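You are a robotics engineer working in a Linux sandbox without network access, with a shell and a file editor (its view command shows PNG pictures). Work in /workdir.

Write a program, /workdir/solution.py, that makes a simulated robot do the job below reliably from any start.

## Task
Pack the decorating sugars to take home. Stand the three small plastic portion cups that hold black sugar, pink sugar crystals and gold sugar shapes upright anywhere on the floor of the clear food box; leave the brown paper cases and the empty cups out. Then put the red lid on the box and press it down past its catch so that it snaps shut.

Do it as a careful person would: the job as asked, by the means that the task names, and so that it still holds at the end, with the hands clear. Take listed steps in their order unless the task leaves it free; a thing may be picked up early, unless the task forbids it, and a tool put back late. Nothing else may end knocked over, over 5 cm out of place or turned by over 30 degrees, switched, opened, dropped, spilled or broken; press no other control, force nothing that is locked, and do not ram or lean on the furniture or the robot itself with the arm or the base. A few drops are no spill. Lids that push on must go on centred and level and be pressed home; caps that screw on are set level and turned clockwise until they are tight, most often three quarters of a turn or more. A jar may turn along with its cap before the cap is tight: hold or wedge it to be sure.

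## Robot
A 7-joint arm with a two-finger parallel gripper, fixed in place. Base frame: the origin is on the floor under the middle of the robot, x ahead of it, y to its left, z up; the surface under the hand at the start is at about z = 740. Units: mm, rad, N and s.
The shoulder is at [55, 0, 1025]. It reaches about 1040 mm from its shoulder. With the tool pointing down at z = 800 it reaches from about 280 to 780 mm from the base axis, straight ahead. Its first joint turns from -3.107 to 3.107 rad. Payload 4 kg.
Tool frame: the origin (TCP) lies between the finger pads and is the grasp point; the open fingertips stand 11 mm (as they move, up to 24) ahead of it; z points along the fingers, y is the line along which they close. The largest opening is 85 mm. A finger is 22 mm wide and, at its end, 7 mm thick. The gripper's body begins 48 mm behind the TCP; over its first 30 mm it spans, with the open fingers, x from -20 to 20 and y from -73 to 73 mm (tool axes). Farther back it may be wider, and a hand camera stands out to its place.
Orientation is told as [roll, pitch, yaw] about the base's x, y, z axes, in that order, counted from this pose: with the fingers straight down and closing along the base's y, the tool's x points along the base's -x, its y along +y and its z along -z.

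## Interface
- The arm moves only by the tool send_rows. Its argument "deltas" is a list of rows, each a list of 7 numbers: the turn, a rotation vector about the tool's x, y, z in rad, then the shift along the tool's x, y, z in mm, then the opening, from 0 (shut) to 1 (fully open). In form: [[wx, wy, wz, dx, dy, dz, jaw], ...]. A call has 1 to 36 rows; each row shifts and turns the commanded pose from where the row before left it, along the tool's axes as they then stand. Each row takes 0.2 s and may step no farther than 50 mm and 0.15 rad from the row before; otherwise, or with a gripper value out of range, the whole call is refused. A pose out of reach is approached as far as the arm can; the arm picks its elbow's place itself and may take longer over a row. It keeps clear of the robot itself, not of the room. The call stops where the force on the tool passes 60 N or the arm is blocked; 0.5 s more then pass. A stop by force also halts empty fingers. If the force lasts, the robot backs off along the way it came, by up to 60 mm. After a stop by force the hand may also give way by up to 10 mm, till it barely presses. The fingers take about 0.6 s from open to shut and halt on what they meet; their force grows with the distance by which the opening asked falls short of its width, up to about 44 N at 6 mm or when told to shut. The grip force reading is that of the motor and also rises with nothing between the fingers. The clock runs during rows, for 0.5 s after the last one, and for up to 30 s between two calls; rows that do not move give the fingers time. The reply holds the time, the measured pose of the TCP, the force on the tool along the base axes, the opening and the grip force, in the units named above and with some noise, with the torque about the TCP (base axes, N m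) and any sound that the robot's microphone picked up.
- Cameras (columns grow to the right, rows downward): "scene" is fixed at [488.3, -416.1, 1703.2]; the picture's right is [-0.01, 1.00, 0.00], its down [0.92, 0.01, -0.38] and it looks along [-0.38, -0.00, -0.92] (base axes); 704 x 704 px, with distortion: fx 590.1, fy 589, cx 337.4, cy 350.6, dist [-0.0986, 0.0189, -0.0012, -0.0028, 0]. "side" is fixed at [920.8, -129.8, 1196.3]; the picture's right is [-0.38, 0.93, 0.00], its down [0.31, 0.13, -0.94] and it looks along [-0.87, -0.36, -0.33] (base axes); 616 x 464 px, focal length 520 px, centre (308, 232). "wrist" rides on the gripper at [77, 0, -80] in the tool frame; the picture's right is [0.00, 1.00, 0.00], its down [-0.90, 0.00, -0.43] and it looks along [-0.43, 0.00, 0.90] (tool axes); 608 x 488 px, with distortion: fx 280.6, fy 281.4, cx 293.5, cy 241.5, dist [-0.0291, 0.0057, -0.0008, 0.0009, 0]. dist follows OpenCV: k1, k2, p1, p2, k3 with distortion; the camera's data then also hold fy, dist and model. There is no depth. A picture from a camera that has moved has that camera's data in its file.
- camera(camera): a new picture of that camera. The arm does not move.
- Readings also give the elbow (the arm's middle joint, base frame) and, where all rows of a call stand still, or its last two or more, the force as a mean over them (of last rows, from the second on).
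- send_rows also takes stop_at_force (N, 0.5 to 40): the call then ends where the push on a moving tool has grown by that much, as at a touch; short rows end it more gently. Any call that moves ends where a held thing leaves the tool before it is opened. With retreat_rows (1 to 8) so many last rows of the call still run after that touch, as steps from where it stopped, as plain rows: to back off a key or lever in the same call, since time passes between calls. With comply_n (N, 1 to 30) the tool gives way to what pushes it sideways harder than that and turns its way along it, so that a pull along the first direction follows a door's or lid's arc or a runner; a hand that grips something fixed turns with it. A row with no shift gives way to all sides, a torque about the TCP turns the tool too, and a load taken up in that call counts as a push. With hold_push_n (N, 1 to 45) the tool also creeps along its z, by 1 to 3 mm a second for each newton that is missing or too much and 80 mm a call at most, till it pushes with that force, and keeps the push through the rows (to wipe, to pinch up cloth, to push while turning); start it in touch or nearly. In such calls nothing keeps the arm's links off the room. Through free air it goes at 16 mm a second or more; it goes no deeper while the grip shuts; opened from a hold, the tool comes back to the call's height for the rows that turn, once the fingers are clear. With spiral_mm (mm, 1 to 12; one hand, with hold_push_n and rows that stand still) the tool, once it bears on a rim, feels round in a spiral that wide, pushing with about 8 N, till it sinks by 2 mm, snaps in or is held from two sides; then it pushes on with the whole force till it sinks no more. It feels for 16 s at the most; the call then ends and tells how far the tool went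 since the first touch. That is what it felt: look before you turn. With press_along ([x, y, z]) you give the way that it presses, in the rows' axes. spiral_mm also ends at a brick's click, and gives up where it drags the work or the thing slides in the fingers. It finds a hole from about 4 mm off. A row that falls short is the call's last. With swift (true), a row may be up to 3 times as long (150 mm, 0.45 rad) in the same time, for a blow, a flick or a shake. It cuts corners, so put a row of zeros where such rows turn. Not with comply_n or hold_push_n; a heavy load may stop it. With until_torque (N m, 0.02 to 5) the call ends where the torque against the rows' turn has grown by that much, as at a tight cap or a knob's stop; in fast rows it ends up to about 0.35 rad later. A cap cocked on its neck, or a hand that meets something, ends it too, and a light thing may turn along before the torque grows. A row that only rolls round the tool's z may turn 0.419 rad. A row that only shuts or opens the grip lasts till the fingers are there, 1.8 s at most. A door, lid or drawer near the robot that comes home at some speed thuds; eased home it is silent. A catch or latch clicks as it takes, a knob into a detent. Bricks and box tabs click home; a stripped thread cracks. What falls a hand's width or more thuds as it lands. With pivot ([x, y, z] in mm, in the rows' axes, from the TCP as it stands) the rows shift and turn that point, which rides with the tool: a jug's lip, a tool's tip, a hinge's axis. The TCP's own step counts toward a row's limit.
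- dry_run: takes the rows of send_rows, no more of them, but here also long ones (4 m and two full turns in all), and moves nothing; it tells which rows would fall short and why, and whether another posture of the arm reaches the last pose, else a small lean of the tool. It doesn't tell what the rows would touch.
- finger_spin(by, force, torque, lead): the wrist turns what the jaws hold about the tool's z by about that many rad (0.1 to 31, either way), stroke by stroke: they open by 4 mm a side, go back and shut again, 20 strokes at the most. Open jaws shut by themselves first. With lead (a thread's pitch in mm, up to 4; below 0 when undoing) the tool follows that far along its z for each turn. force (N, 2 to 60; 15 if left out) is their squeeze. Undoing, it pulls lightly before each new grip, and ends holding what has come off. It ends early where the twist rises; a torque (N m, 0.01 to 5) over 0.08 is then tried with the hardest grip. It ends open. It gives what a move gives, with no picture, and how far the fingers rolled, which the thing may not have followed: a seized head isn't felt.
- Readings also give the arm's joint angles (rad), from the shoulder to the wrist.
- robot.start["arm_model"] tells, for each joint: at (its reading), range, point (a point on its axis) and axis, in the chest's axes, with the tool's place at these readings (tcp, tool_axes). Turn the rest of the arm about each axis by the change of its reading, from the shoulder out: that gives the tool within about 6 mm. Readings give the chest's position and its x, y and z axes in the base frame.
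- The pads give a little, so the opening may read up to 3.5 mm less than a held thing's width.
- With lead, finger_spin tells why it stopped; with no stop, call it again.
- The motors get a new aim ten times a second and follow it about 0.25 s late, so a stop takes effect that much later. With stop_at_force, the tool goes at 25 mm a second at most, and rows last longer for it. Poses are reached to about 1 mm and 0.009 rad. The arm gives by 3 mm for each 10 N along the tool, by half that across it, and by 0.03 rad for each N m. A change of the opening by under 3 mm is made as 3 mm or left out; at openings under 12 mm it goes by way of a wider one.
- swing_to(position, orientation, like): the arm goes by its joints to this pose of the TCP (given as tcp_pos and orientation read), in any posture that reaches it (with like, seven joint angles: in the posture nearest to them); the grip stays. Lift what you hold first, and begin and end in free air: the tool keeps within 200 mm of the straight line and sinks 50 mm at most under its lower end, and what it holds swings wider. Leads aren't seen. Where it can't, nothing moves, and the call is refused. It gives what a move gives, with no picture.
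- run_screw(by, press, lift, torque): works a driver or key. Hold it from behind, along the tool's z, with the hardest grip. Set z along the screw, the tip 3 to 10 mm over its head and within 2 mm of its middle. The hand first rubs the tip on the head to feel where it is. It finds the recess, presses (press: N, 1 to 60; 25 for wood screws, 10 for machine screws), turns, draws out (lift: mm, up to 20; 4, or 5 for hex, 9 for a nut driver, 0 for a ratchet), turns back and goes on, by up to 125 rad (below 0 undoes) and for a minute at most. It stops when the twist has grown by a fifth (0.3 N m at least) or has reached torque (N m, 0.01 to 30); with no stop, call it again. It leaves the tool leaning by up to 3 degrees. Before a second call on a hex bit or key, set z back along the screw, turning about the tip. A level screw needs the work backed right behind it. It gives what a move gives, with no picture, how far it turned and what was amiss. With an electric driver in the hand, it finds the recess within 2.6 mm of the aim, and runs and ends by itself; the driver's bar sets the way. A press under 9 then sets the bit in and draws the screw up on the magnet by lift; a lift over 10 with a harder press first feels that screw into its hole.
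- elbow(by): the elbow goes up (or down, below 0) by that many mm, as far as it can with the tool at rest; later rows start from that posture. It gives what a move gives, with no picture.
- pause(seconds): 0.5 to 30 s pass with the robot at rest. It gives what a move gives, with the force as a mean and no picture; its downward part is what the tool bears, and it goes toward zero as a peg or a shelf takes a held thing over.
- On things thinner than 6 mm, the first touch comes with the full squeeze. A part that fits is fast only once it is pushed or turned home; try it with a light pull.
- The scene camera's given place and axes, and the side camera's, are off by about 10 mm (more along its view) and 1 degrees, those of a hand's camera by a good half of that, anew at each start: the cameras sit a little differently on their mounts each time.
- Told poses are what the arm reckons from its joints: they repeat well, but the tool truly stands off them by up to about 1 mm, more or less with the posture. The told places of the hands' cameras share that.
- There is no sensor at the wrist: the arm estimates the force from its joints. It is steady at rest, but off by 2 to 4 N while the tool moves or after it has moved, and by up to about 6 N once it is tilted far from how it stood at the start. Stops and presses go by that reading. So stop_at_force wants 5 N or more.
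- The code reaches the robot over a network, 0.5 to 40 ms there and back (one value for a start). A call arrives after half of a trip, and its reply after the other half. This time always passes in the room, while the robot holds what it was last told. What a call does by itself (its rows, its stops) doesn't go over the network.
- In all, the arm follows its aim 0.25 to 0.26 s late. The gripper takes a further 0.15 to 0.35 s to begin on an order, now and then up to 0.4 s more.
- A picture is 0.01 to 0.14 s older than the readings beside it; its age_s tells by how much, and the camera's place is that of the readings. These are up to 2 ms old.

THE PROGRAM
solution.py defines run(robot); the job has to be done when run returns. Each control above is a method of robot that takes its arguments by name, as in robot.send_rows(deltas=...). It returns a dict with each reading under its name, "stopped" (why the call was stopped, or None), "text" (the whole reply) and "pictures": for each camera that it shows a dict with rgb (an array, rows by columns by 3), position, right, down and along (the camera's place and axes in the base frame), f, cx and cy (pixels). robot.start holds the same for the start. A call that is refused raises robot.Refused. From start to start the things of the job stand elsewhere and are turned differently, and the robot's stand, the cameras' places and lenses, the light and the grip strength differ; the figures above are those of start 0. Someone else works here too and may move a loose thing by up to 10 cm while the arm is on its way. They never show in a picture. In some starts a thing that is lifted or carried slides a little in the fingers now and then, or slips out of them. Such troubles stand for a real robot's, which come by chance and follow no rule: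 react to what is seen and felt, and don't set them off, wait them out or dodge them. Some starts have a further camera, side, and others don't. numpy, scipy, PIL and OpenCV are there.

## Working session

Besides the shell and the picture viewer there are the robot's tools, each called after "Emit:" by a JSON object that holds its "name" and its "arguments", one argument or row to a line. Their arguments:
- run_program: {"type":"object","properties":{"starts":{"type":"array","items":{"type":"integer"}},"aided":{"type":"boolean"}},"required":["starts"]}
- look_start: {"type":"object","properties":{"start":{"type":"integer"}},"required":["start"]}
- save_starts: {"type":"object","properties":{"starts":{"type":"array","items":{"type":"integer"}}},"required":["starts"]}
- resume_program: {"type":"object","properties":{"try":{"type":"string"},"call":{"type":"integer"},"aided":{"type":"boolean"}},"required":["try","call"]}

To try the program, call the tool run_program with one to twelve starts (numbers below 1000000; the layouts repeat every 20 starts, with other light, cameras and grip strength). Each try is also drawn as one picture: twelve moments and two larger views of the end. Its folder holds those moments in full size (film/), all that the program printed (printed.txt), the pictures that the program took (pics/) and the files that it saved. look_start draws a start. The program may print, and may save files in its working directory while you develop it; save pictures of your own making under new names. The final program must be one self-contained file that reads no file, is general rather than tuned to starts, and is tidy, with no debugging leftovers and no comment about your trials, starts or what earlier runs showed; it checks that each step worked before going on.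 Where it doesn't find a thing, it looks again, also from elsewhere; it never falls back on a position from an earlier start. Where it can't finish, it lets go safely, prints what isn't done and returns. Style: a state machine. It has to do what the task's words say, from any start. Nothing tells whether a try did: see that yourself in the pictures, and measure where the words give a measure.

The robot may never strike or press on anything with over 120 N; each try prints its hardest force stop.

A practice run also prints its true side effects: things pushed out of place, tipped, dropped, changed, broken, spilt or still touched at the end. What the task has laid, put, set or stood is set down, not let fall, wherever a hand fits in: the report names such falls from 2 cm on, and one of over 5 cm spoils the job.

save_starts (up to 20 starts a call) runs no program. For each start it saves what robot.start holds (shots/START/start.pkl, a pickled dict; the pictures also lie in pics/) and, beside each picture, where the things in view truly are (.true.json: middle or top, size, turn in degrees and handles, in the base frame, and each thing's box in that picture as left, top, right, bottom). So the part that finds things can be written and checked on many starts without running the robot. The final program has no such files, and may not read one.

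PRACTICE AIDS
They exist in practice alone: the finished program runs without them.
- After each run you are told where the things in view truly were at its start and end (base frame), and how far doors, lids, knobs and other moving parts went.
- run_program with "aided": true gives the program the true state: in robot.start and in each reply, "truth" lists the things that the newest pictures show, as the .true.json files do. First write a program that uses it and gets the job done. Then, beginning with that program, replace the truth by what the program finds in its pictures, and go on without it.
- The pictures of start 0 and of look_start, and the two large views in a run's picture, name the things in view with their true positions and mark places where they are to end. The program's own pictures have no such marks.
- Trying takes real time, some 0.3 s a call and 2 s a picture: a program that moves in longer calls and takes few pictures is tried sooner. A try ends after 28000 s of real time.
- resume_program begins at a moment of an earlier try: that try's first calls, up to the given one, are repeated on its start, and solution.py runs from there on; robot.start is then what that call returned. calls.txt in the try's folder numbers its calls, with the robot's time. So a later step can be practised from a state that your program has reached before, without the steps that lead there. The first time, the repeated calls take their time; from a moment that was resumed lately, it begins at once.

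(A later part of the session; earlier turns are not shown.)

```bash
cd /workdir && cat src/d_arm.py src/e_plan.py
```

```text
# ---------------------------------------------------------------- the arm

SHOULDER = np.array([60.0, 0.0, 1025.0])
SWEEP = (-2.4, 1.6)         # azimuths in which the arm stays clear of the robot's own mast
WRIST_TO_TCP = 310.0
FINGERS_DOWN = np.diag([-1.0, 1.0, -1.0])
HAND_CAMERA = np.array([77.0, 0.0, -80.0])
FINGERTIP = 24.0            # ahead of the TCP, with the fingers nearly shut
OPEN = 85.0
ROW_TIME = 0.2


class Stopped(Exception):
    """A move ended early."""


class GiveUp(Exception):
    """The job can't be finished."""


def azimuth(place):
    return np.arctan2(place[1] - SHOULDER[1], place[0] - SHOULDER[0])


def hand_pose(place, heading, tilt=0.0):
    """Tool pose with the camera on the heading's side; with tilt the fingers point that way too."""
    return pose(place, rot(z=heading + np.pi) @ rot(y=tilt) @ FINGERS_DOWN)


def tilt_of(tool):
    return slope_of(tool @ pose(axes=FINGERS_DOWN))


def polar(tool):
    """Azimuth, radius and height of the tool about the shoulder, the twist of the last joint, and the lean."""
    place, axes = place_of(tool), tool[:3, :3] @ FINGERS_DOWN
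    yaw = np.arctan2(axes[1, 0] - axes[0, 1], axes[0, 0] + axes[1, 1])
    lean = Rotation.from_matrix(rot(z=-yaw) @ axes).as_rotvec()[:2]
    twist = wrap(yaw - azimuth(place) - np.pi)
    return np.array([azimuth(place), np.hypot(*(place - SHOULDER)[:2]), place[2], twist, *lean])


def from_polar(values):
    angle, radius, z, twist, *lean = values
    place = [SHOULDER[0] + radius * np.cos(angle), SHOULDER[1] + radius * np.sin(angle), z]
    return pose(place, rot(z=angle + np.pi + twist) @ rot(*lean) @ FINGERS_DOWN)


def reachable(*tools):
    for tool in tools:
        wrist = place_of(tool) - WRIST_TO_TCP * tool[:3, 2] - SHOULDER
        _, radius, _, twist, *_ = polar(tool)
        if not (262 < np.linalg.norm(wrist) < 718 and np.hypot(*wrist[:2]) > 150 and radius > 170
                and abs(twist) < 2.65):
            return False
    return True


class Arm:
    def __init__(self, robot):
        self.robot = robot
        self.jaw = OPEN
        self.read(robot.start)

    def read(self, reply):
        self.reply = reply
        self.tool = pose(reply["tcp_pos"], Rotation.from_euler("xyz", reply["orientation"]).as_matrix() @ FINGERS_DOWN)

    def send(self, poses, rest, feel):
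        """Runs through poses, one a row. With feel it stops at a touch of that force and tells whether it did."""
        rows, before = [], self.tool
        for after in poses:
            shift = before[:3, :3].T @ (place_of(after) - place_of(before))
            rows.append([*turn_between(before, after), *shift, self.jaw / OPEN])
            before = after
        rows += [[0, 0, 0, 0, 0, 0, self.jaw / OPEN]] * rest
        options = {"stop_at_force": feel} if feel else {}
        for first in range(0, len(rows), 36):
            self.read(self.robot.send_rows(deltas=np.array(rows[first:first + 36], float).tolist(), **options))
            reason = self.reply["stopped"]
            if reason and feel and "force" in reason:
                return True
            if reason:
                raise Stopped(reason)
        return False

    def glide(self, *goals, speed=80.0, spin=0.3, rest=1, feel=None):
        """Straight lines from goal to goal."""
        poses, before = [], self.tool
        for goal in goals:
            shift, turn = place_of(goal) - place_of(before), turn_between(before, goal)
            count = int(max(np.linalg.norm(shift) / speed, np.linalg.norm(turn) / spin) / ROW_TIME) + 1
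            poses += [pose(place_of(before) + part * shift, before[:3, :3] @ rot(*(part * turn)))
                      for part in np.arange(1, count + 1) / count]
            before = goal
        return self.send(poses, rest, feel)

    def settle(self, goal, tolerance=0.8):
        """Repeats a short move until the tool stands at the goal."""
        for _ in range(3):
            off = np.linalg.norm(place_of(goal) - place_of(self.tool))
            if max(off, 100 * np.linalg.norm(turn_between(self.tool, goal))) < tolerance:
                return
            self.glide(goal)
        if np.linalg.norm(place_of(goal) - place_of(self.tool)) > 3:
            raise Stopped("the arm fell short of its goal")

    def swing(self, goal, gently=False):
        """A long move round the shoulder that eases in and out and keeps the last joint within its range."""
        speed, spin = (120.0, 0.42) if gently else (220.0, 0.7)
        start, end = polar(self.tool), polar(goal)
        joint = self.reply["joint angles"][6]
        start[3] = joint + wrap(start[3] - joint)
        change = end - start
        length = np.linalg.norm([change[0] * max(start[1], end[1]), change[1], change[2]])
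        angle = np.linalg.norm([change[0] + change[3], change[4], change[5]])
        count = int(max(length / speed, angle / spin) / ROW_TIME) + 1
        legs = count // 33 + 1
        ticks = np.arange(1, -(-count // legs) + 3)
        parts = np.cumsum(np.minimum(np.minimum(ticks, ticks[::-1]), 3))
        for leg in range(legs):
            self.send([from_polar(start + (leg + part) / legs * change) for part in parts / parts[-1]], 1, None)

    def rise_to(self, z, **options):
        if self.tool[2, 3] < z - 2:
            self.glide(raised(self.tool, z - self.tool[2, 3]), **options)

    def press(self, limit, sound):
        """Pushes down in small steps, up to a force, and tells whether the sound was heard."""
        for _ in range(24):
            self.glide(raised(self.tool, -1.5), rest=2)
            if sound in str(self.reply.get("heard")):
                return True
            if self.reply["force"][2] > limit:
                break
        return False

    def grip(self, width):
        self.jaw = width
        self.send([], 2, None)
        return self.reply["opening"]


# ---------------------------------------------------------------- where the hand goes

CUP_APPROACH, CUP_NEAR, CUP_HOLD, CUP_RELEASE = 52.0, 44.0, 40.4, 48.0      # openings of the fingers
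CUP_GRIP_HEIGHT = CUP_HEIGHT + 3.0
CARRY_HEIGHT = BOX_RIM + 62.0
SLOTS = np.array([[-10.0, 25.0], [-10.0, -25.0], [38.0, 0.0]])              # for the cups, in the box's frame

LID_APPROACH = 24.0
LID_PINCH = LID_RIM_WIDTH / 2 - LID_SHAPE[0]
HOOK_TILT = 0.21
IN_PINCH = np.vstack([FREE[[0, 1, 3, 5]], FREE[4] + LID_PINCH * UNITS[4] * FREE[2]])     # how a held lid can slide


def viewpoint(xy, height, twist, aside, tilts=(0.25, 0.12, 0.0, 0.4, 0.55)):
    """Tool pose that shows a place to the hand camera from about that height, or None."""
    for change in (0, 0.4, -0.4, 0.8, -0.8, 1.3, -1.3, 1.9, -1.9):
        for tilt in tilts:
            tool = hand_pose([xy[0], xy[1], TABLE + 20], azimuth(xy) + twist + change, tilt)
            sight = tool[:3, :3] @ [-np.sin(0.25), 0, np.cos(0.25)]
            tool = pose(-sight * (height - TABLE - 20)) @ tool @ pose([0, aside, 0] - HAND_CAMERA)
            if reachable(tool):
                return tool
    return None


def hand_points(opening):
    """Points on the outside of the fingers, their links, the palm and the camera, in the tool's frame."""
    tip = np.interp(opening, [25, 42, 55, 85], [24, 22.3, 20, 11])
    up = np.array([0, 10, 19, 24, 33, 42, 51, 60, 70])
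    out = np.interp(up, [19, 24, 51], [8, 17, 31]) + opening / 2
    wide = np.interp(up, [19, 24, 51], [11, 14, 20])
    points = [np.c_[across * wide, side * out, tip - up] for across in (-1, -0.5, 0, 0.5, 1) for side in (-1, 1)]
    points += [[[x, side * opening / 2, tip - up] for x in (-11, 0, 11) for side in (-1, 1) for up in (0, 10)]]
    points += [[[x, y, -65] for x in (60, 95) for y in (-45, 0, 45)]]
    return np.vstack(points)


def room_beside(points, places, top):
    """Least distance from each set of points to posts that stand at the places and end at a height."""
    if len(places) == 0:
        return np.full(points.shape[:-2], np.inf)
    sideways = cdist(points.reshape(-1, 3)[:, :2], places).min(axis=1).reshape(points.shape[:-1])
    return np.where(points[..., 2] > top + 3, np.inf, sideways).min(axis=-1)


def room_outside_box(points, box):
    local = carry(np.linalg.inv(box), points)
    return np.maximum(outside(BOX_SHAPE, local), local[..., 2]).min(axis=-1)


def room_inside_box(local):
    """Least distance of each set of points, given in the box's frame, from its walls."""
    sideways = -outside(BOX_SHAPE, local) - BOX_FLANGE + BOX_TAPER * np.minimum(local[..., 2], 0)
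    return np.maximum(sideways, local[..., 2]).min(axis=-1)


def plan_grasp(cup, other_cups, clutter, box):
    """Score and tool pose of the grasp that leaves the fingers most room and leans the hand least."""
    place, top = place_of(cup) + (CUP_GRIP_HEIGHT - CUP_HEIGHT) * UP, TABLE + CUP_HEIGHT
    rims, solid, doubtful = clutter
    hand = hand_points(CUP_APPROACH)
    best = (-np.inf, None)
    for twist in np.radians(np.arange(-100, 101, 5)):
        for tilt in np.arange(0, 0.56, 0.05):
            tool = hand_pose(place, azimuth(place) + twist, tilt)
            if reachable(tool, raised(tool, CARRY_HEIGHT - place[2])):
                points = carry(tool, hand)
                room = min(room_beside(points, other_cups + rims, top) - CUP_RADIUS, room_beside(points, solid, top),
                           room_beside(points, doubtful, top) + 4, room_outside_box(points, box), 10)
                best = max(best, (room - 8 * tilt - 0.3 * abs(twist), tool), key=lambda option: option[0])
                break
    return best


def plan_release(tilt, box, packed):
    """Tool pose, in the box's frame, that stands a cup clear of the walls and the packed cups, or None."""
    spots = grid((0, 0), 46, 2.0).reshape(-1, 2)
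    spots = np.c_[spots, np.full(len(spots), BOX_FLOOR + CUP_GRIP_HEIGHT - BOX_RIM)]
    cups = np.array([cup[:2, 3] for cup in packed]).reshape(-1, 2)
    cup_room = np.minimum(room_inside_box(spots[:, None] - CUP_GRIP_HEIGHT * UP) - 17,
                          room_beside(spots[:, None], cups, 0) - 2 * CUP_RADIUS)
    spots, cup_room = spots[cup_room > 0], cup_room[cup_room > 0]
    free = [slot for slot in SLOTS if all(np.hypot(*(slot - cup)) > 25 for cup in cups)]
    astray = np.hypot(*(spots[:, :2] - (free or SLOTS)[0]).T)
    options = []
    for heading in np.radians(np.arange(0, 360, 15)):
        points = carry(hand_pose([0, 0, 0], heading, tilt), hand_points(CUP_RELEASE)) + spots[:, None]
        room = np.minimum.reduce([cup_room, room_inside_box(points),
                                  room_beside(points, cups, BOX_FLOOR + CUP_HEIGHT - BOX_RIM) - CUP_RADIUS])
        scores = np.where(room > 0.5, np.minimum(room, 6) - 0.2 * astray, -np.inf)
        for index in np.argsort(-scores)[:30]:
            local = hand_pose(spots[index], heading, tilt)
            tool = box @ local
            if np.isfinite(scores[index]) and reachable(tool, raised(tool, CARRY_HEIGHT - tool[2, 3])):
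                options.append((scores[index] - 0.3 * abs(polar(tool)[3]), local))
                break
    return max(options, key=lambda option: option[0])[1] if options else None


def hook_pose(box, beyond, above, tilt):
    """Pose of the lid, far end down by tilt, with that end so far beyond and above its seat on the box."""
    hinge = np.array([LID_SHAPE[0] - 2, 0, BOX_RIM - LID_ON_BOX])
    return box @ pose([hinge[0] + beyond, 0, above], rot(y=tilt)) @ pose(-hinge)


def staging_pose(box):
    """Pose of the held lid that covers only the box's far half, so that the hand camera sees both."""
    return hook_pose(box, 85, 42, 0)


def way_clear(lid, box):
    """Level shift that takes a lid on the table out from under the box's rim."""
    away = (place_of(lid) - place_of(box)) * [1, 1, 0]
    rim = carry(np.linalg.inv(box) @ lid, outline(LID_SHAPE, 5.0)[0])
    return away / np.linalg.norm(away) * 1.4 * np.clip(6 - outside(BOX_SHAPE, rim).min(), 0, 20)


def plan_pinch(lid, box):
    """The lid and the box, each with the end first that suits the arm, and the tool's pose in the lid's frame."""
    options = []
    for lid_end in (lid, lid @ HALF_TURN):
        for heading in (np.pi / 2, -np.pi / 2):
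            pinch = hand_pose([LID_PINCH, 0, FINGERTIP - LID_RECESS], heading)
            pick = lid_end @ pinch
            room = room_outside_box(carry(pick, hand_points(LID_APPROACH)), box)
            for box_end in (box, box @ HALF_TURN):
                path = [staging_pose(box_end), hook_pose(box_end, 20, 25, HOOK_TILT), hook_pose(box_end, -10, 0, 0)]
                tools = [pick, raised(pick, 100)] + [frame @ pinch for frame in path]
                twists = np.array([polar(tool)[3] for tool in tools])
                if reachable(*tools):
                    turn = abs(twists[0] - twists[2] + polar(pick)[0] - polar(tools[2])[0])
                    cost = turn + np.abs(twists).max() + max(0, 8 - room)
                    options.append((cost, lid_end, box_end, pinch))
    return min(options, key=lambda option: option[0])[1:] if options else None
```

```bash
cd /workdir && cat src/f_job.py
```

```text
# ---------------------------------------------------------------- the job

HIGH, CLOSE, VERY_CLOSE = TABLE + 410.0, TABLE + 280.0, TABLE + 215.0       # heights of the hand camera
ROOM = np.array([300.0, 0.0])
PRESS_LIMIT = 52.0
TRIES = {"calibrate": 4, "find_box": 20, "find_cups": 14, "pinch_lid": 14, "seat_lid": 10, "press_lid": 5,
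         "recover": 16}
np.set_printoptions(precision=1, suppress=True, linewidth=200)  #D


class Job:
    """A state machine: each state is a method that returns the next one, or None at the end."""

    def __init__(self, robot):
        self.robot, self.arm = robot, Arm(robot)
        self.mounts = {camera: np.zeros(6) for camera in robot.start["pictures"]}
        self.landmarks = {camera: [] for camera in self.mounts if camera != "wrist"}    # of the fixed cameras
        self.calibrated = False
        self.glare = False          # the hand camera is so bright that the clear box may not show
        self.box = self.lid = None
        self.cups = {}              # sugar: last known pose of the cups on the table
        self.packed = {}            # sugar: pose in the box's frame
        self.sugar = self.grasp = self.release = None
        self.doubted = None         # a cup that didn't show from just above it
        self.lid_home = None        # where the lid last lay on the table
        self.lid_in_hand = None     # the lid's pose in the tool's frame
        self.holding = None
        self.shut = False

    def run(self):
        state, visits = self.calibrate, Counter()
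        while state:
            name = state.__name__
            visits[name] += 1
            if visits[name] > TRIES.get(name, 30):
                raise GiveUp(f"the step '{name}' failed too often")
            print(f"{self.arm.reply['clock']:6.1f} s  {name}")
            try:
                state = state()
            except (Stopped, self.robot.Refused) as trouble:
                print("          stopped:", trouble)
                state = self.recover

    # ---- looking

    def picture(self, camera="wrist"):
        view = View(self.robot.camera(camera=camera)["pictures"][camera], self.mounts[camera])
        self.glare = self.glare or (camera == "wrist" and view.washed_out)
        return view

    def travel(self, tool):
        """Goes to a pose in free air, making height before a long way."""
        if gap(tool, self.arm.tool) > 60:
            self.arm.rise_to(CARRY_HEIGHT, speed=150)
        self.arm.swing(tool, gently=self.holding is not None)

    def look(self, xy, height, twist=0.0, aside=0.0):
        """A view of a place with the hand camera, or None if the arm can't get there. A held thing stays level."""
        arm = self.arm
        if self.holding:
            aside = 150 * np.sign(self.lid_in_hand[1, 3]) if self.holding == "lid" else 0
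            tool = viewpoint(xy, height + 50, polar(arm.tool)[3], aside, [tilt_of(arm.tool)])
        else:
            arm.jaw = OPEN
            tool = viewpoint(xy, height, twist, aside)
        if tool is None:
            return None
        self.travel(tool)
        return self.picture()

    def leads(self, spot, last_seen):
        """Places where a thing may be: where it was, where the fixed cameras show it, then all over the table."""
        if last_seen is not None:
            yield last_seen[:2, 3]
        for camera in self.landmarks:
            for rough in spot(self.picture(camera), ROOM, 900):
                yield rough[:2, 3]
        middle = 0.0 if self.lid is None else azimuth(place_of(self.lid))
        for turn in (0, 0.6, -0.6, 1.2, -1.2, 1.8, -1.8):
            for radius in (400, 700):
                if SWEEP[0] < middle + turn < SWEEP[1]:
                    yield from_polar([middle + turn, radius, 0, 0, 0, 0])[:2, 3]

    def search(self, spot, last_seen):
        """Yields a thing's last pose, then rough ones that the hand camera sees from high above all things."""
        if last_seen is not None:
            yield last_seen
        for xy in self.leads(spot, last_seen):
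            with suppress(Stopped):
                self.arm.rise_to(min(HIGH - 100, self.arm.tool[2, 3] + 70), speed=150)
            view = self.look(xy, HIGH)
            if view is not None:
                yield from spot(view, xy, 300)[:2]

    def survey_box(self, cups):
        """Pose of the box from a fixed camera, corrected on the lid and the given cups, or None."""
        arm = self.arm
        middle = azimuth(place_of(self.lid if self.box is None else self.box))
        for side in sorted((middle + 1.1, middle - 1.1), key=abs):
            arm.rise_to(HIGH - 130, speed=150)
            arm.swing(from_polar([np.clip(side, *SWEEP), 300, HIGH - 80, 0, 0, 0]))
            for camera, landmarks in self.landmarks.items():
                view = self.picture(camera)
                landmarks += find_landmarks(view, [] if landmarks else [self.lid], {**self.cups, **cups})
                if landmarks:
                    self.mounts[camera] = view.mount = correct_fixed_camera(landmarks)
                    print("          survey", camera, len(landmarks), view.mount / UNITS)  #D
                    box = measure_box(view, *((ROOM, 900) if self.box is None else (self.box[:2, 3], 300)), 0.6)
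                    if box is not None:
                        return box
        return None

    def cups_in(self, view, box):
        """Poses of the cups that stand upright in the box."""
        found = {sugar: measure_cup(view, box[:2, 3], 85, sugar, BOX_FLOOR) for sugar in SUGARS}
        return {sugar: cup for sugar, cup in found.items()
                if cup is not None and outside(BOX_SHAPE, place_of(np.linalg.inv(box) @ cup)) < -15}

    def box_still_there(self, view, follow=True):
        """Tells whether the part of the box that shows past a held thing is where it was, and follows small shifts."""
        found = fit_box(view, self.box)
        print("          still", place_of(np.linalg.inv(self.box) @ found.frame)[:2], np.degrees([yaw_of(np.linalg.inv(self.box) @ found.frame)]), round(found.share, 2))  #D
        if follow and found.share > 0.42:
            self.box = found.frame
        return found.share > (0.3 if follow else 0.0) or self.glare

    def lid_still_held(self, view):
        """Tells whether the lid sits well in the fingers, and follows small slides."""
        expected = self.arm.tool @ self.lid_in_hand
        found = fit(view, expected, trace_lid, IN_PINCH, (24, 12, 6, 2))
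        rim = outline(LID_SHAPE, 20.0)[0]
        print("          held", place_of(np.linalg.inv(expected) @ found.frame), np.degrees(turn_between(expected, found.frame)), round(found.share, 2))  #D
        if found.share > 0.25 and np.linalg.norm(carry(found.frame, rim) - carry(expected, rim), axis=1).max() > 2:
            self.lid_in_hand = np.linalg.inv(self.arm.tool) @ found.frame
        return found.share > 0.25 and tilt_of(self.lid_in_hand) < 0.15

    def lid_is_on_box(self):
        return abs(self.lid[2, 3] - LID_ON_BOX) < 4 and slope_of(self.lid) < 0.045

    def locate_lid(self, height):
        for rough in self.search(spot_lid, self.lid):
            near = gap(rough, self.arm.tool) < 150
            view = self.look(rough[:2, 3], height, np.clip(polar(self.arm.tool)[3], -2, 2) if near else 0)
            found = measure_lid(view, rough[:2, 3]) if view else None
            if found is not None:
                self.lid = same_end(found, self.lid)
                print("          lid", place_of(self.lid), np.degrees([yaw_of(self.lid), slope_of(self.lid)]))  #D
                return
        raise GiveUp("the lid wasn't found")

    # ---- states: getting ready

    def calibrate(self):
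        """Corrects the hand camera's mount from views of the lid."""
        for rough in self.search(spot_lid, self.lid):
            self.lid, sightings = rough, []
            for height, twist, aside in ((HIGH, 0, 0), (CLOSE - 30, 1.5, 50), (CLOSE - 30, 0, -50),
                                         (CLOSE - 30, -1.5, 50)):
                view = self.look(rough[:2, 3], height, twist, aside)
                for seen in spot_lid(view, rough[:2, 3], 240) if view else []:
                    self.lid = same_end(seen, rough)
                    sightings.append(fit(view, self.lid, trace_lid, SLIDE_AND_TURN, (12, 6)))
            if len(sightings) < 3:
                continue
            mount, lid, share = correct_hand_camera(sightings)
            print("          mount", np.round(mount / UNITS, 2).tolist(), place_of(lid), np.degrees([yaw_of(lid)]), round(share, 2), self.glare)  #D
            if share < 0.6:
                return self.calibrate
            self.mounts["wrist"], self.calibrated = mount, True
            self.lid = self.lid_home = lid
            return self.find_box
        raise GiveUp("the lid wasn't found")

    def find_box(self):
        first = self.box is None
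        if first and self.glare:
            self.box = self.survey_box({})
        for rough in self.search(spot_box, self.box):
            view = self.look(rough[:2, 3], CLOSE)
            box = measure_box(view, rough[:2, 3], 210, 0.65) if view else None
            if box is None and view and self.glare and not self.holding:
                box = rough if first and rough is self.box else self.survey_box(self.cups_in(view, rough))
            if box is not None:
                break
        else:
            raise GiveUp("the box wasn't found")
        self.box = same_end(box, level_pose((0, 0), 0, azimuth(place_of(box))) if first else self.box)
        if self.holding:
            return self.carry_cup if self.holding == "cup" else self.carry_lid
        seen = self.cups_in(view, self.box)
        for twist in (1.2, -1.2):
            if not set(self.packed) <= set(seen):
                view = self.look(self.box[:2, 3], VERY_CLOSE + 20, twist)
                seen.update(self.cups_in(view, self.box) if view else {})
        seen = {sugar: np.linalg.inv(self.box) @ cup for sugar, cup in seen.items()}
        self.packed = {**self.packed, **seen} if self.glare else seen
        print("          packed", *[f"{s} {c[:2, 3].round()}" for s, c in seen.items()])  #D
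        self.cups = {sugar: cup for sugar, cup in self.cups.items() if sugar not in self.packed}
        return self.pinch_lid if len(self.packed) == len(SUGARS) else self.find_cups

    # ---- states: the cups

    def find_cups(self):
        """Looks closely at the next cup and its neighbours and chooses the one with most room to grasp."""
        wanted = [sugar for sugar in SUGARS if sugar not in self.packed]
        sought = next(iter(self.cups), wanted[0])

        def on_table(cup):
            return cup is not None and outside(BOX_SHAPE, place_of(np.linalg.inv(self.box) @ cup)) > 0

        for rough in filter(on_table, self.search(partial(spot_cups, sugar=sought), self.cups.get(sought))):
            view = self.look(rough[:2, 3], VERY_CLOSE)
            seen = {sugar: measure_cup(view, rough[:2, 3], 170, sugar) for sugar in wanted} if view else {}
            seen = {sugar: cup for sugar, cup in seen.items() if on_table(cup)}
            if sought in seen:
                break
        else:
            raise GiveUp(f"the cup of {sought} sugar wasn't found standing upright")
        self.cups.update(seen)
        if gap(seen[sought], rough) > 50:
            return self.find_cups
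        plans = []
        for sugar, cup in seen.items():
            if gap(cup, rough) < 100:
                others = [other[:2, 3] for name, other in self.cups.items() if name != sugar]
                plans.append((*plan_grasp(cup, others, clutter_near(view, place_of(cup)), self.box), sugar))
        score, self.grasp, self.sugar = max(plans, key=lambda plan: plan[0])
        if self.grasp is None:
            raise GiveUp(f"the cup of {sought} sugar is out of reach")
        print("          grasp", self.sugar, round(score, 1), round(tilt_of(self.grasp), 2))  #D
        return self.pick_cup

    def pick_cup(self):
        arm, cup = self.arm, self.cups[self.sugar]
        arm.jaw = CUP_APPROACH
        arm.swing(raised(self.grasp, 50))
        now = measure_cup(self.picture(), cup[:2, 3], 45, self.sugar)
        print("          again", None if now is None else place_of(now) - place_of(cup))  #D
        if now is None and self.doubted is not None and gap(cup, self.doubted) < 3:
            now = cup
        if now is None or gap(now, cup) > 4:
            self.doubted = cup
            return self.find_cups
        self.grasp = pose(place_of(now) - place_of(cup)) @ self.grasp
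        arm.glide(raised(self.grasp, 25))
        arm.glide(self.grasp, speed=50)
        arm.settle(self.grasp)
        arm.grip(CUP_NEAR)
        self.holding = "cup"
        arm.grip(CUP_HOLD)
        print("          grip", arm.reply["opening"], arm.reply["finger_force"])  #D
        arm.glide(raised(self.grasp, 8), speed=25, rest=0)
        arm.rise_to(CARRY_HEIGHT)
        return self.carry_cup if shows_held_cup(self.picture(), arm.tool, self.sugar) else self.put_cup_back

    def carry_cup(self):
        self.release = plan_release(tilt_of(self.grasp), self.box, self.packed.values())
        if self.release is None:
            raise GiveUp(f"the cup of {self.sugar} sugar has no place in the box that the hand reaches")
        goal = self.box @ self.release
        self.travel(raised(goal, CARRY_HEIGHT - goal[2, 3]))
        return self.stand_cup

    def set_cup_down(self, goal):
        arm = self.arm
        arm.glide(raised(goal, 6), speed=50)
        arm.glide(goal, speed=20)
        arm.grip(CUP_RELEASE)
        self.holding = None
        arm.glide(raised(goal, 30), speed=50, rest=0)
        arm.rise_to(CARRY_HEIGHT)

    def stand_cup(self):
        """Lowers the cup in stages, each time making sure that the box is still under it."""
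        for height in (CARRY_HEIGHT, BOX_RIM + CUP_GRIP_HEIGHT + 8, BOX_RIM + 8):
            goal = self.box @ self.release
            self.arm.glide(raised(goal, height - goal[2, 3]))
            if not self.box_still_there(self.picture(), follow=height > BOX_RIM + 10):
                self.arm.rise_to(CARRY_HEIGHT)
                return self.find_box
        self.set_cup_down(self.box @ self.release)
        self.packed[self.sugar] = pose(place_of(self.release))
        return self.find_box

    def put_cup_back(self):
        self.travel(raised(self.grasp, CARRY_HEIGHT - self.grasp[2, 3]))
        self.set_cup_down(self.grasp)
        return self.find_cups

    # ---- states: the lid

    def pinch_lid(self):
        """Takes the lid by the raised rim at one end: one finger in its recess, the other outside."""
        arm = self.arm
        self.locate_lid(CLOSE)
        if self.lid_is_on_box():
            return self.press_lid
        plan = plan_pinch(self.lid, self.box)
        if plan is None:
            raise GiveUp("the lid is out of reach")
        self.lid, box, pinch = plan
        if box[:3, 0] @ self.box[:3, 0] < 0:
            self.box, self.packed = box, {sugar: HALF_TURN @ cup for sugar, cup in self.packed.items()}
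        on_table = self.lid[2, 3] < LID_ON_TABLE + 1
        arm.jaw = LID_APPROACH
        arm.swing(self.lid @ raised(pinch, 90))
        now = fit(self.picture(), self.lid, trace_lid, SLIDE_AND_TURN if on_table else FREE, (6, 2))
        print("          again", place_of(now.frame) - place_of(self.lid), round(now.share, 2))  #D
        if now.share < 0.5:
            return self.pinch_lid
        self.lid = now.frame
        arm.glide(self.lid @ raised(pinch, 14))
        arm.settle(self.lid @ raised(pinch, 14))
        now = fit(self.picture(), self.lid, trace_lid, SLIDE_AND_TURN, (8, 2))
        print("          again", place_of(now.frame) - place_of(self.lid), round(now.share, 2))  #D
        if now.share < 0.25 or gap(now.frame, self.lid) > 3:
            return self.recover
        if on_table:
            self.lid_home = self.lid
            arm.glide(self.lid @ raised(pinch, -5), speed=10, feel=5)
            arm.glide(raised(arm.tool, -1.5), rest=0)
        else:
            arm.glide(self.lid @ raised(pinch, -1), speed=10, feel=5)
        width = arm.grip(0)
        now = fit(self.picture(), self.lid, trace_lid, SLIDE_AND_TURN, (12, 6, 2))
        print("          pinched", width, place_of(np.linalg.inv(self.lid) @ now.frame), np.degrees(turn_between(self.lid, now.frame)), round(now.share, 2), np.round(arm.tool[2, 3], 1))  #D
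        if abs(width - LID_RIM_WIDTH) > 3 or now.share < 0.25:
            return self.recover
        self.holding, self.lid, self.lid_in_hand = "lid", now.frame, np.linalg.inv(arm.tool) @ now.frame
        if on_table:
            arm.glide(raised(arm.tool, 5), speed=25, rest=0)
            arm.glide(pose(way_clear(self.lid, self.box)) @ arm.tool, speed=25, rest=0)
        arm.rise_to(max(CARRY_HEIGHT + 8, arm.tool[2, 3] + 30), speed=50)
        return self.carry_lid if self.lid_still_held(self.picture()) else self.put_lid_back

    def lid_tool(self, lid):
        return lid @ np.linalg.inv(self.lid_in_hand)

    def carry_lid(self):
        goal = self.lid_tool(staging_pose(self.box))
        if not reachable(goal, self.lid_tool(hook_pose(self.box, 20, 25, HOOK_TILT))):
            return self.put_lid_back
        self.travel(goal)
        view = self.picture()
        if not self.lid_still_held(view):
            return self.put_lid_back
        return self.seat_lid if self.box_still_there(view) else self.find_box

    def seat_lid(self):
        """Hooks the far tab over the box's rim, draws it home, and lowers the near end past the rim."""
        arm = self.arm

        def tool(beyond, above, tilt):
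            return self.lid_tool(hook_pose(self.box, beyond, above, tilt))

        drawn = -10 if self.glare else -7
        way_in = [tool(20, 28, HOOK_TILT), tool(20, 3, HOOK_TILT), tool(drawn + 6, 3, HOOK_TILT)]
        arm.glide(way_in[0])
        arm.glide(way_in[1], tool(6, 3, HOOK_TILT), speed=35)
        arm.glide(way_in[2], speed=20)
        levelling = [tool(drawn + 6 * part, 3, part * HOOK_TILT) for part in np.linspace(1, 0, 14)[1:]]
        touched = arm.glide(*levelling, tool(drawn, -6, 0), speed=20, feel=6)
        for side in (2, -2, 3, None):
            self.lid = arm.tool @ self.lid_in_hand
            too_high = carry(self.lid, np.array([LID_PINCH, 0, 0]))[2] - LID_ON_BOX
            print("          near end", touched, round(too_high, 1), arm.reply["force"])  #D
            if touched and too_high < 4:
                self.box = level_pose(self.lid[:2, 3], BOX_RIM, yaw_of(self.lid))
                self.open_from_lid()
                return self.press_lid
            if not touched or too_high > 13 or side is None:
                break
            touched = self.shake_lid_in(side)
        arm.glide(raised(arm.tool, 3), *reversed(way_in), speed=30)
        return self.put_lid_back if self.glare else self.find_box

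    def shake_lid_in(self, side):
        """Slides the lid to and fro to bring its skirt off the rim, then lowers it till it touches."""
        arm = self.arm
        shakes = ((0, side), (0, -side), (0, 0), (2, 0), (-1, 0))
        arm.glide(*[pose(self.box[:3, :3] @ [x, y, 1.5]) @ arm.tool for x, y in shakes], speed=10)
        lid = arm.tool @ self.lid_in_hand
        return arm.glide(self.lid_tool(level_pose(lid[:2, 3], LID_ON_BOX - 6, yaw_of(lid))), speed=12, feel=6)

    def open_from_lid(self):
        self.arm.grip(LID_APPROACH)
        self.holding = None
        self.arm.rise_to(CARRY_HEIGHT + 10)

    def put_lid_back(self):
        arm = self.arm
        goal = self.lid_home @ hand_pose([LID_PINCH, 0, FINGERTIP - LID_RECESS], yaw_of(np.linalg.inv(self.lid_in_hand)))
        droop = -min(carry(goal @ self.lid_in_hand, outline(LID_SHAPE, 20.0)[0])[:, 2].min() - LID_ON_TABLE, 0)
        self.travel(raised(goal, CARRY_HEIGHT + 8 + droop - goal[2, 3]))
        self.lid = self.lid_home
        arm.glide(raised(goal, 15 + droop), speed=50)
        arm.glide(raised(goal, -2), speed=20, feel=6)
        self.open_from_lid()
        return self.find_box

    def press_lid(self):
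        """Presses the lid's middle, then if need be its ends, with the shut fingers until it snaps."""
        arm = self.arm
        self.locate_lid(CLOSE + 30)
        if not self.lid_is_on_box():
            return self.pinch_lid
        arm.jaw = 0
        for along in (0, 50, -50):
            spot = self.lid @ pose([along, 0, 0])
            tool = from_polar([*polar(spot)[:2], LID_ON_BOX - LID_RECESS + FINGERTIP, polar(arm.tool)[3], 0, 0])
            arm.swing(raised(tool, 20))
            arm.glide(raised(tool, -6), speed=12, feel=5)
            print("          touch", round(arm.tool[2, 3] - tool[2, 3], 1))  #D
            if arm.tool[2, 3] > tool[2, 3] + 3:
                break
            self.shut = arm.press(PRESS_LIMIT, "snap")
            print("          pressed", self.shut, arm.reply["force"][2], round(arm.tool[2, 3] - tool[2, 3], 1))  #D
            arm.glide(raised(tool, 35))
            if self.shut:
                break
        arm.rise_to(CARRY_HEIGHT + 10)
        return self.check_lid if self.shut else self.press_lid

    def check_lid(self):
        self.locate_lid(CLOSE + 30)
        self.shut = self.lid_is_on_box()
        return None if self.shut else self.pinch_lid

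    # ---- trouble

    def recover(self):
        """After a move that ended early or a thing that slipped: gets clear and takes up the job again."""
        arm = self.arm
        if self.holding == "lid":
            self.lid = arm.tool @ self.lid_in_hand
        if "left the tool" in str(arm.reply["stopped"]) or arm.reply["opening"] < 5:
            self.holding = None
        if self.holding is None:
            arm.grip(max(arm.jaw, LID_APPROACH if arm.jaw < CUP_HOLD else CUP_RELEASE))
        arm.rise_to(max(CARRY_HEIGHT + 10, min(arm.tool[2, 3] + 30, HIGH - 80)), speed=50)
        if not self.calibrated:
            return self.calibrate
        if self.holding:
            return self.carry_cup if self.holding == "cup" else self.carry_lid
        return self.pinch_lid if len(self.packed) == len(SUGARS) else self.find_box

    def let_go(self):
        """Puts back what the hand holds and lifts the hand clear."""
        try:
            if self.holding == "cup":
                self.put_cup_back()
            elif self.holding == "lid":
                self.put_lid_back()
            self.arm.rise_to(CARRY_HEIGHT + 30)
        except (Stopped, self.robot.Refused) as trouble:
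            print("The hand could not get clear:", trouble)


def run(robot):
    job = Job(robot)
    try:
        job.run()
        print("Done: the three cups are in the box and its lid has snapped shut.")
    except GiveUp as reason:
        job.let_go()
        missing = [f"the cup of {sugar} sugar is not packed" for sugar in SUGARS if sugar not in job.packed]
        print(f"Gave up, because {reason}. Not done:", "; ".join(missing + ["the lid is not shut"]))
```

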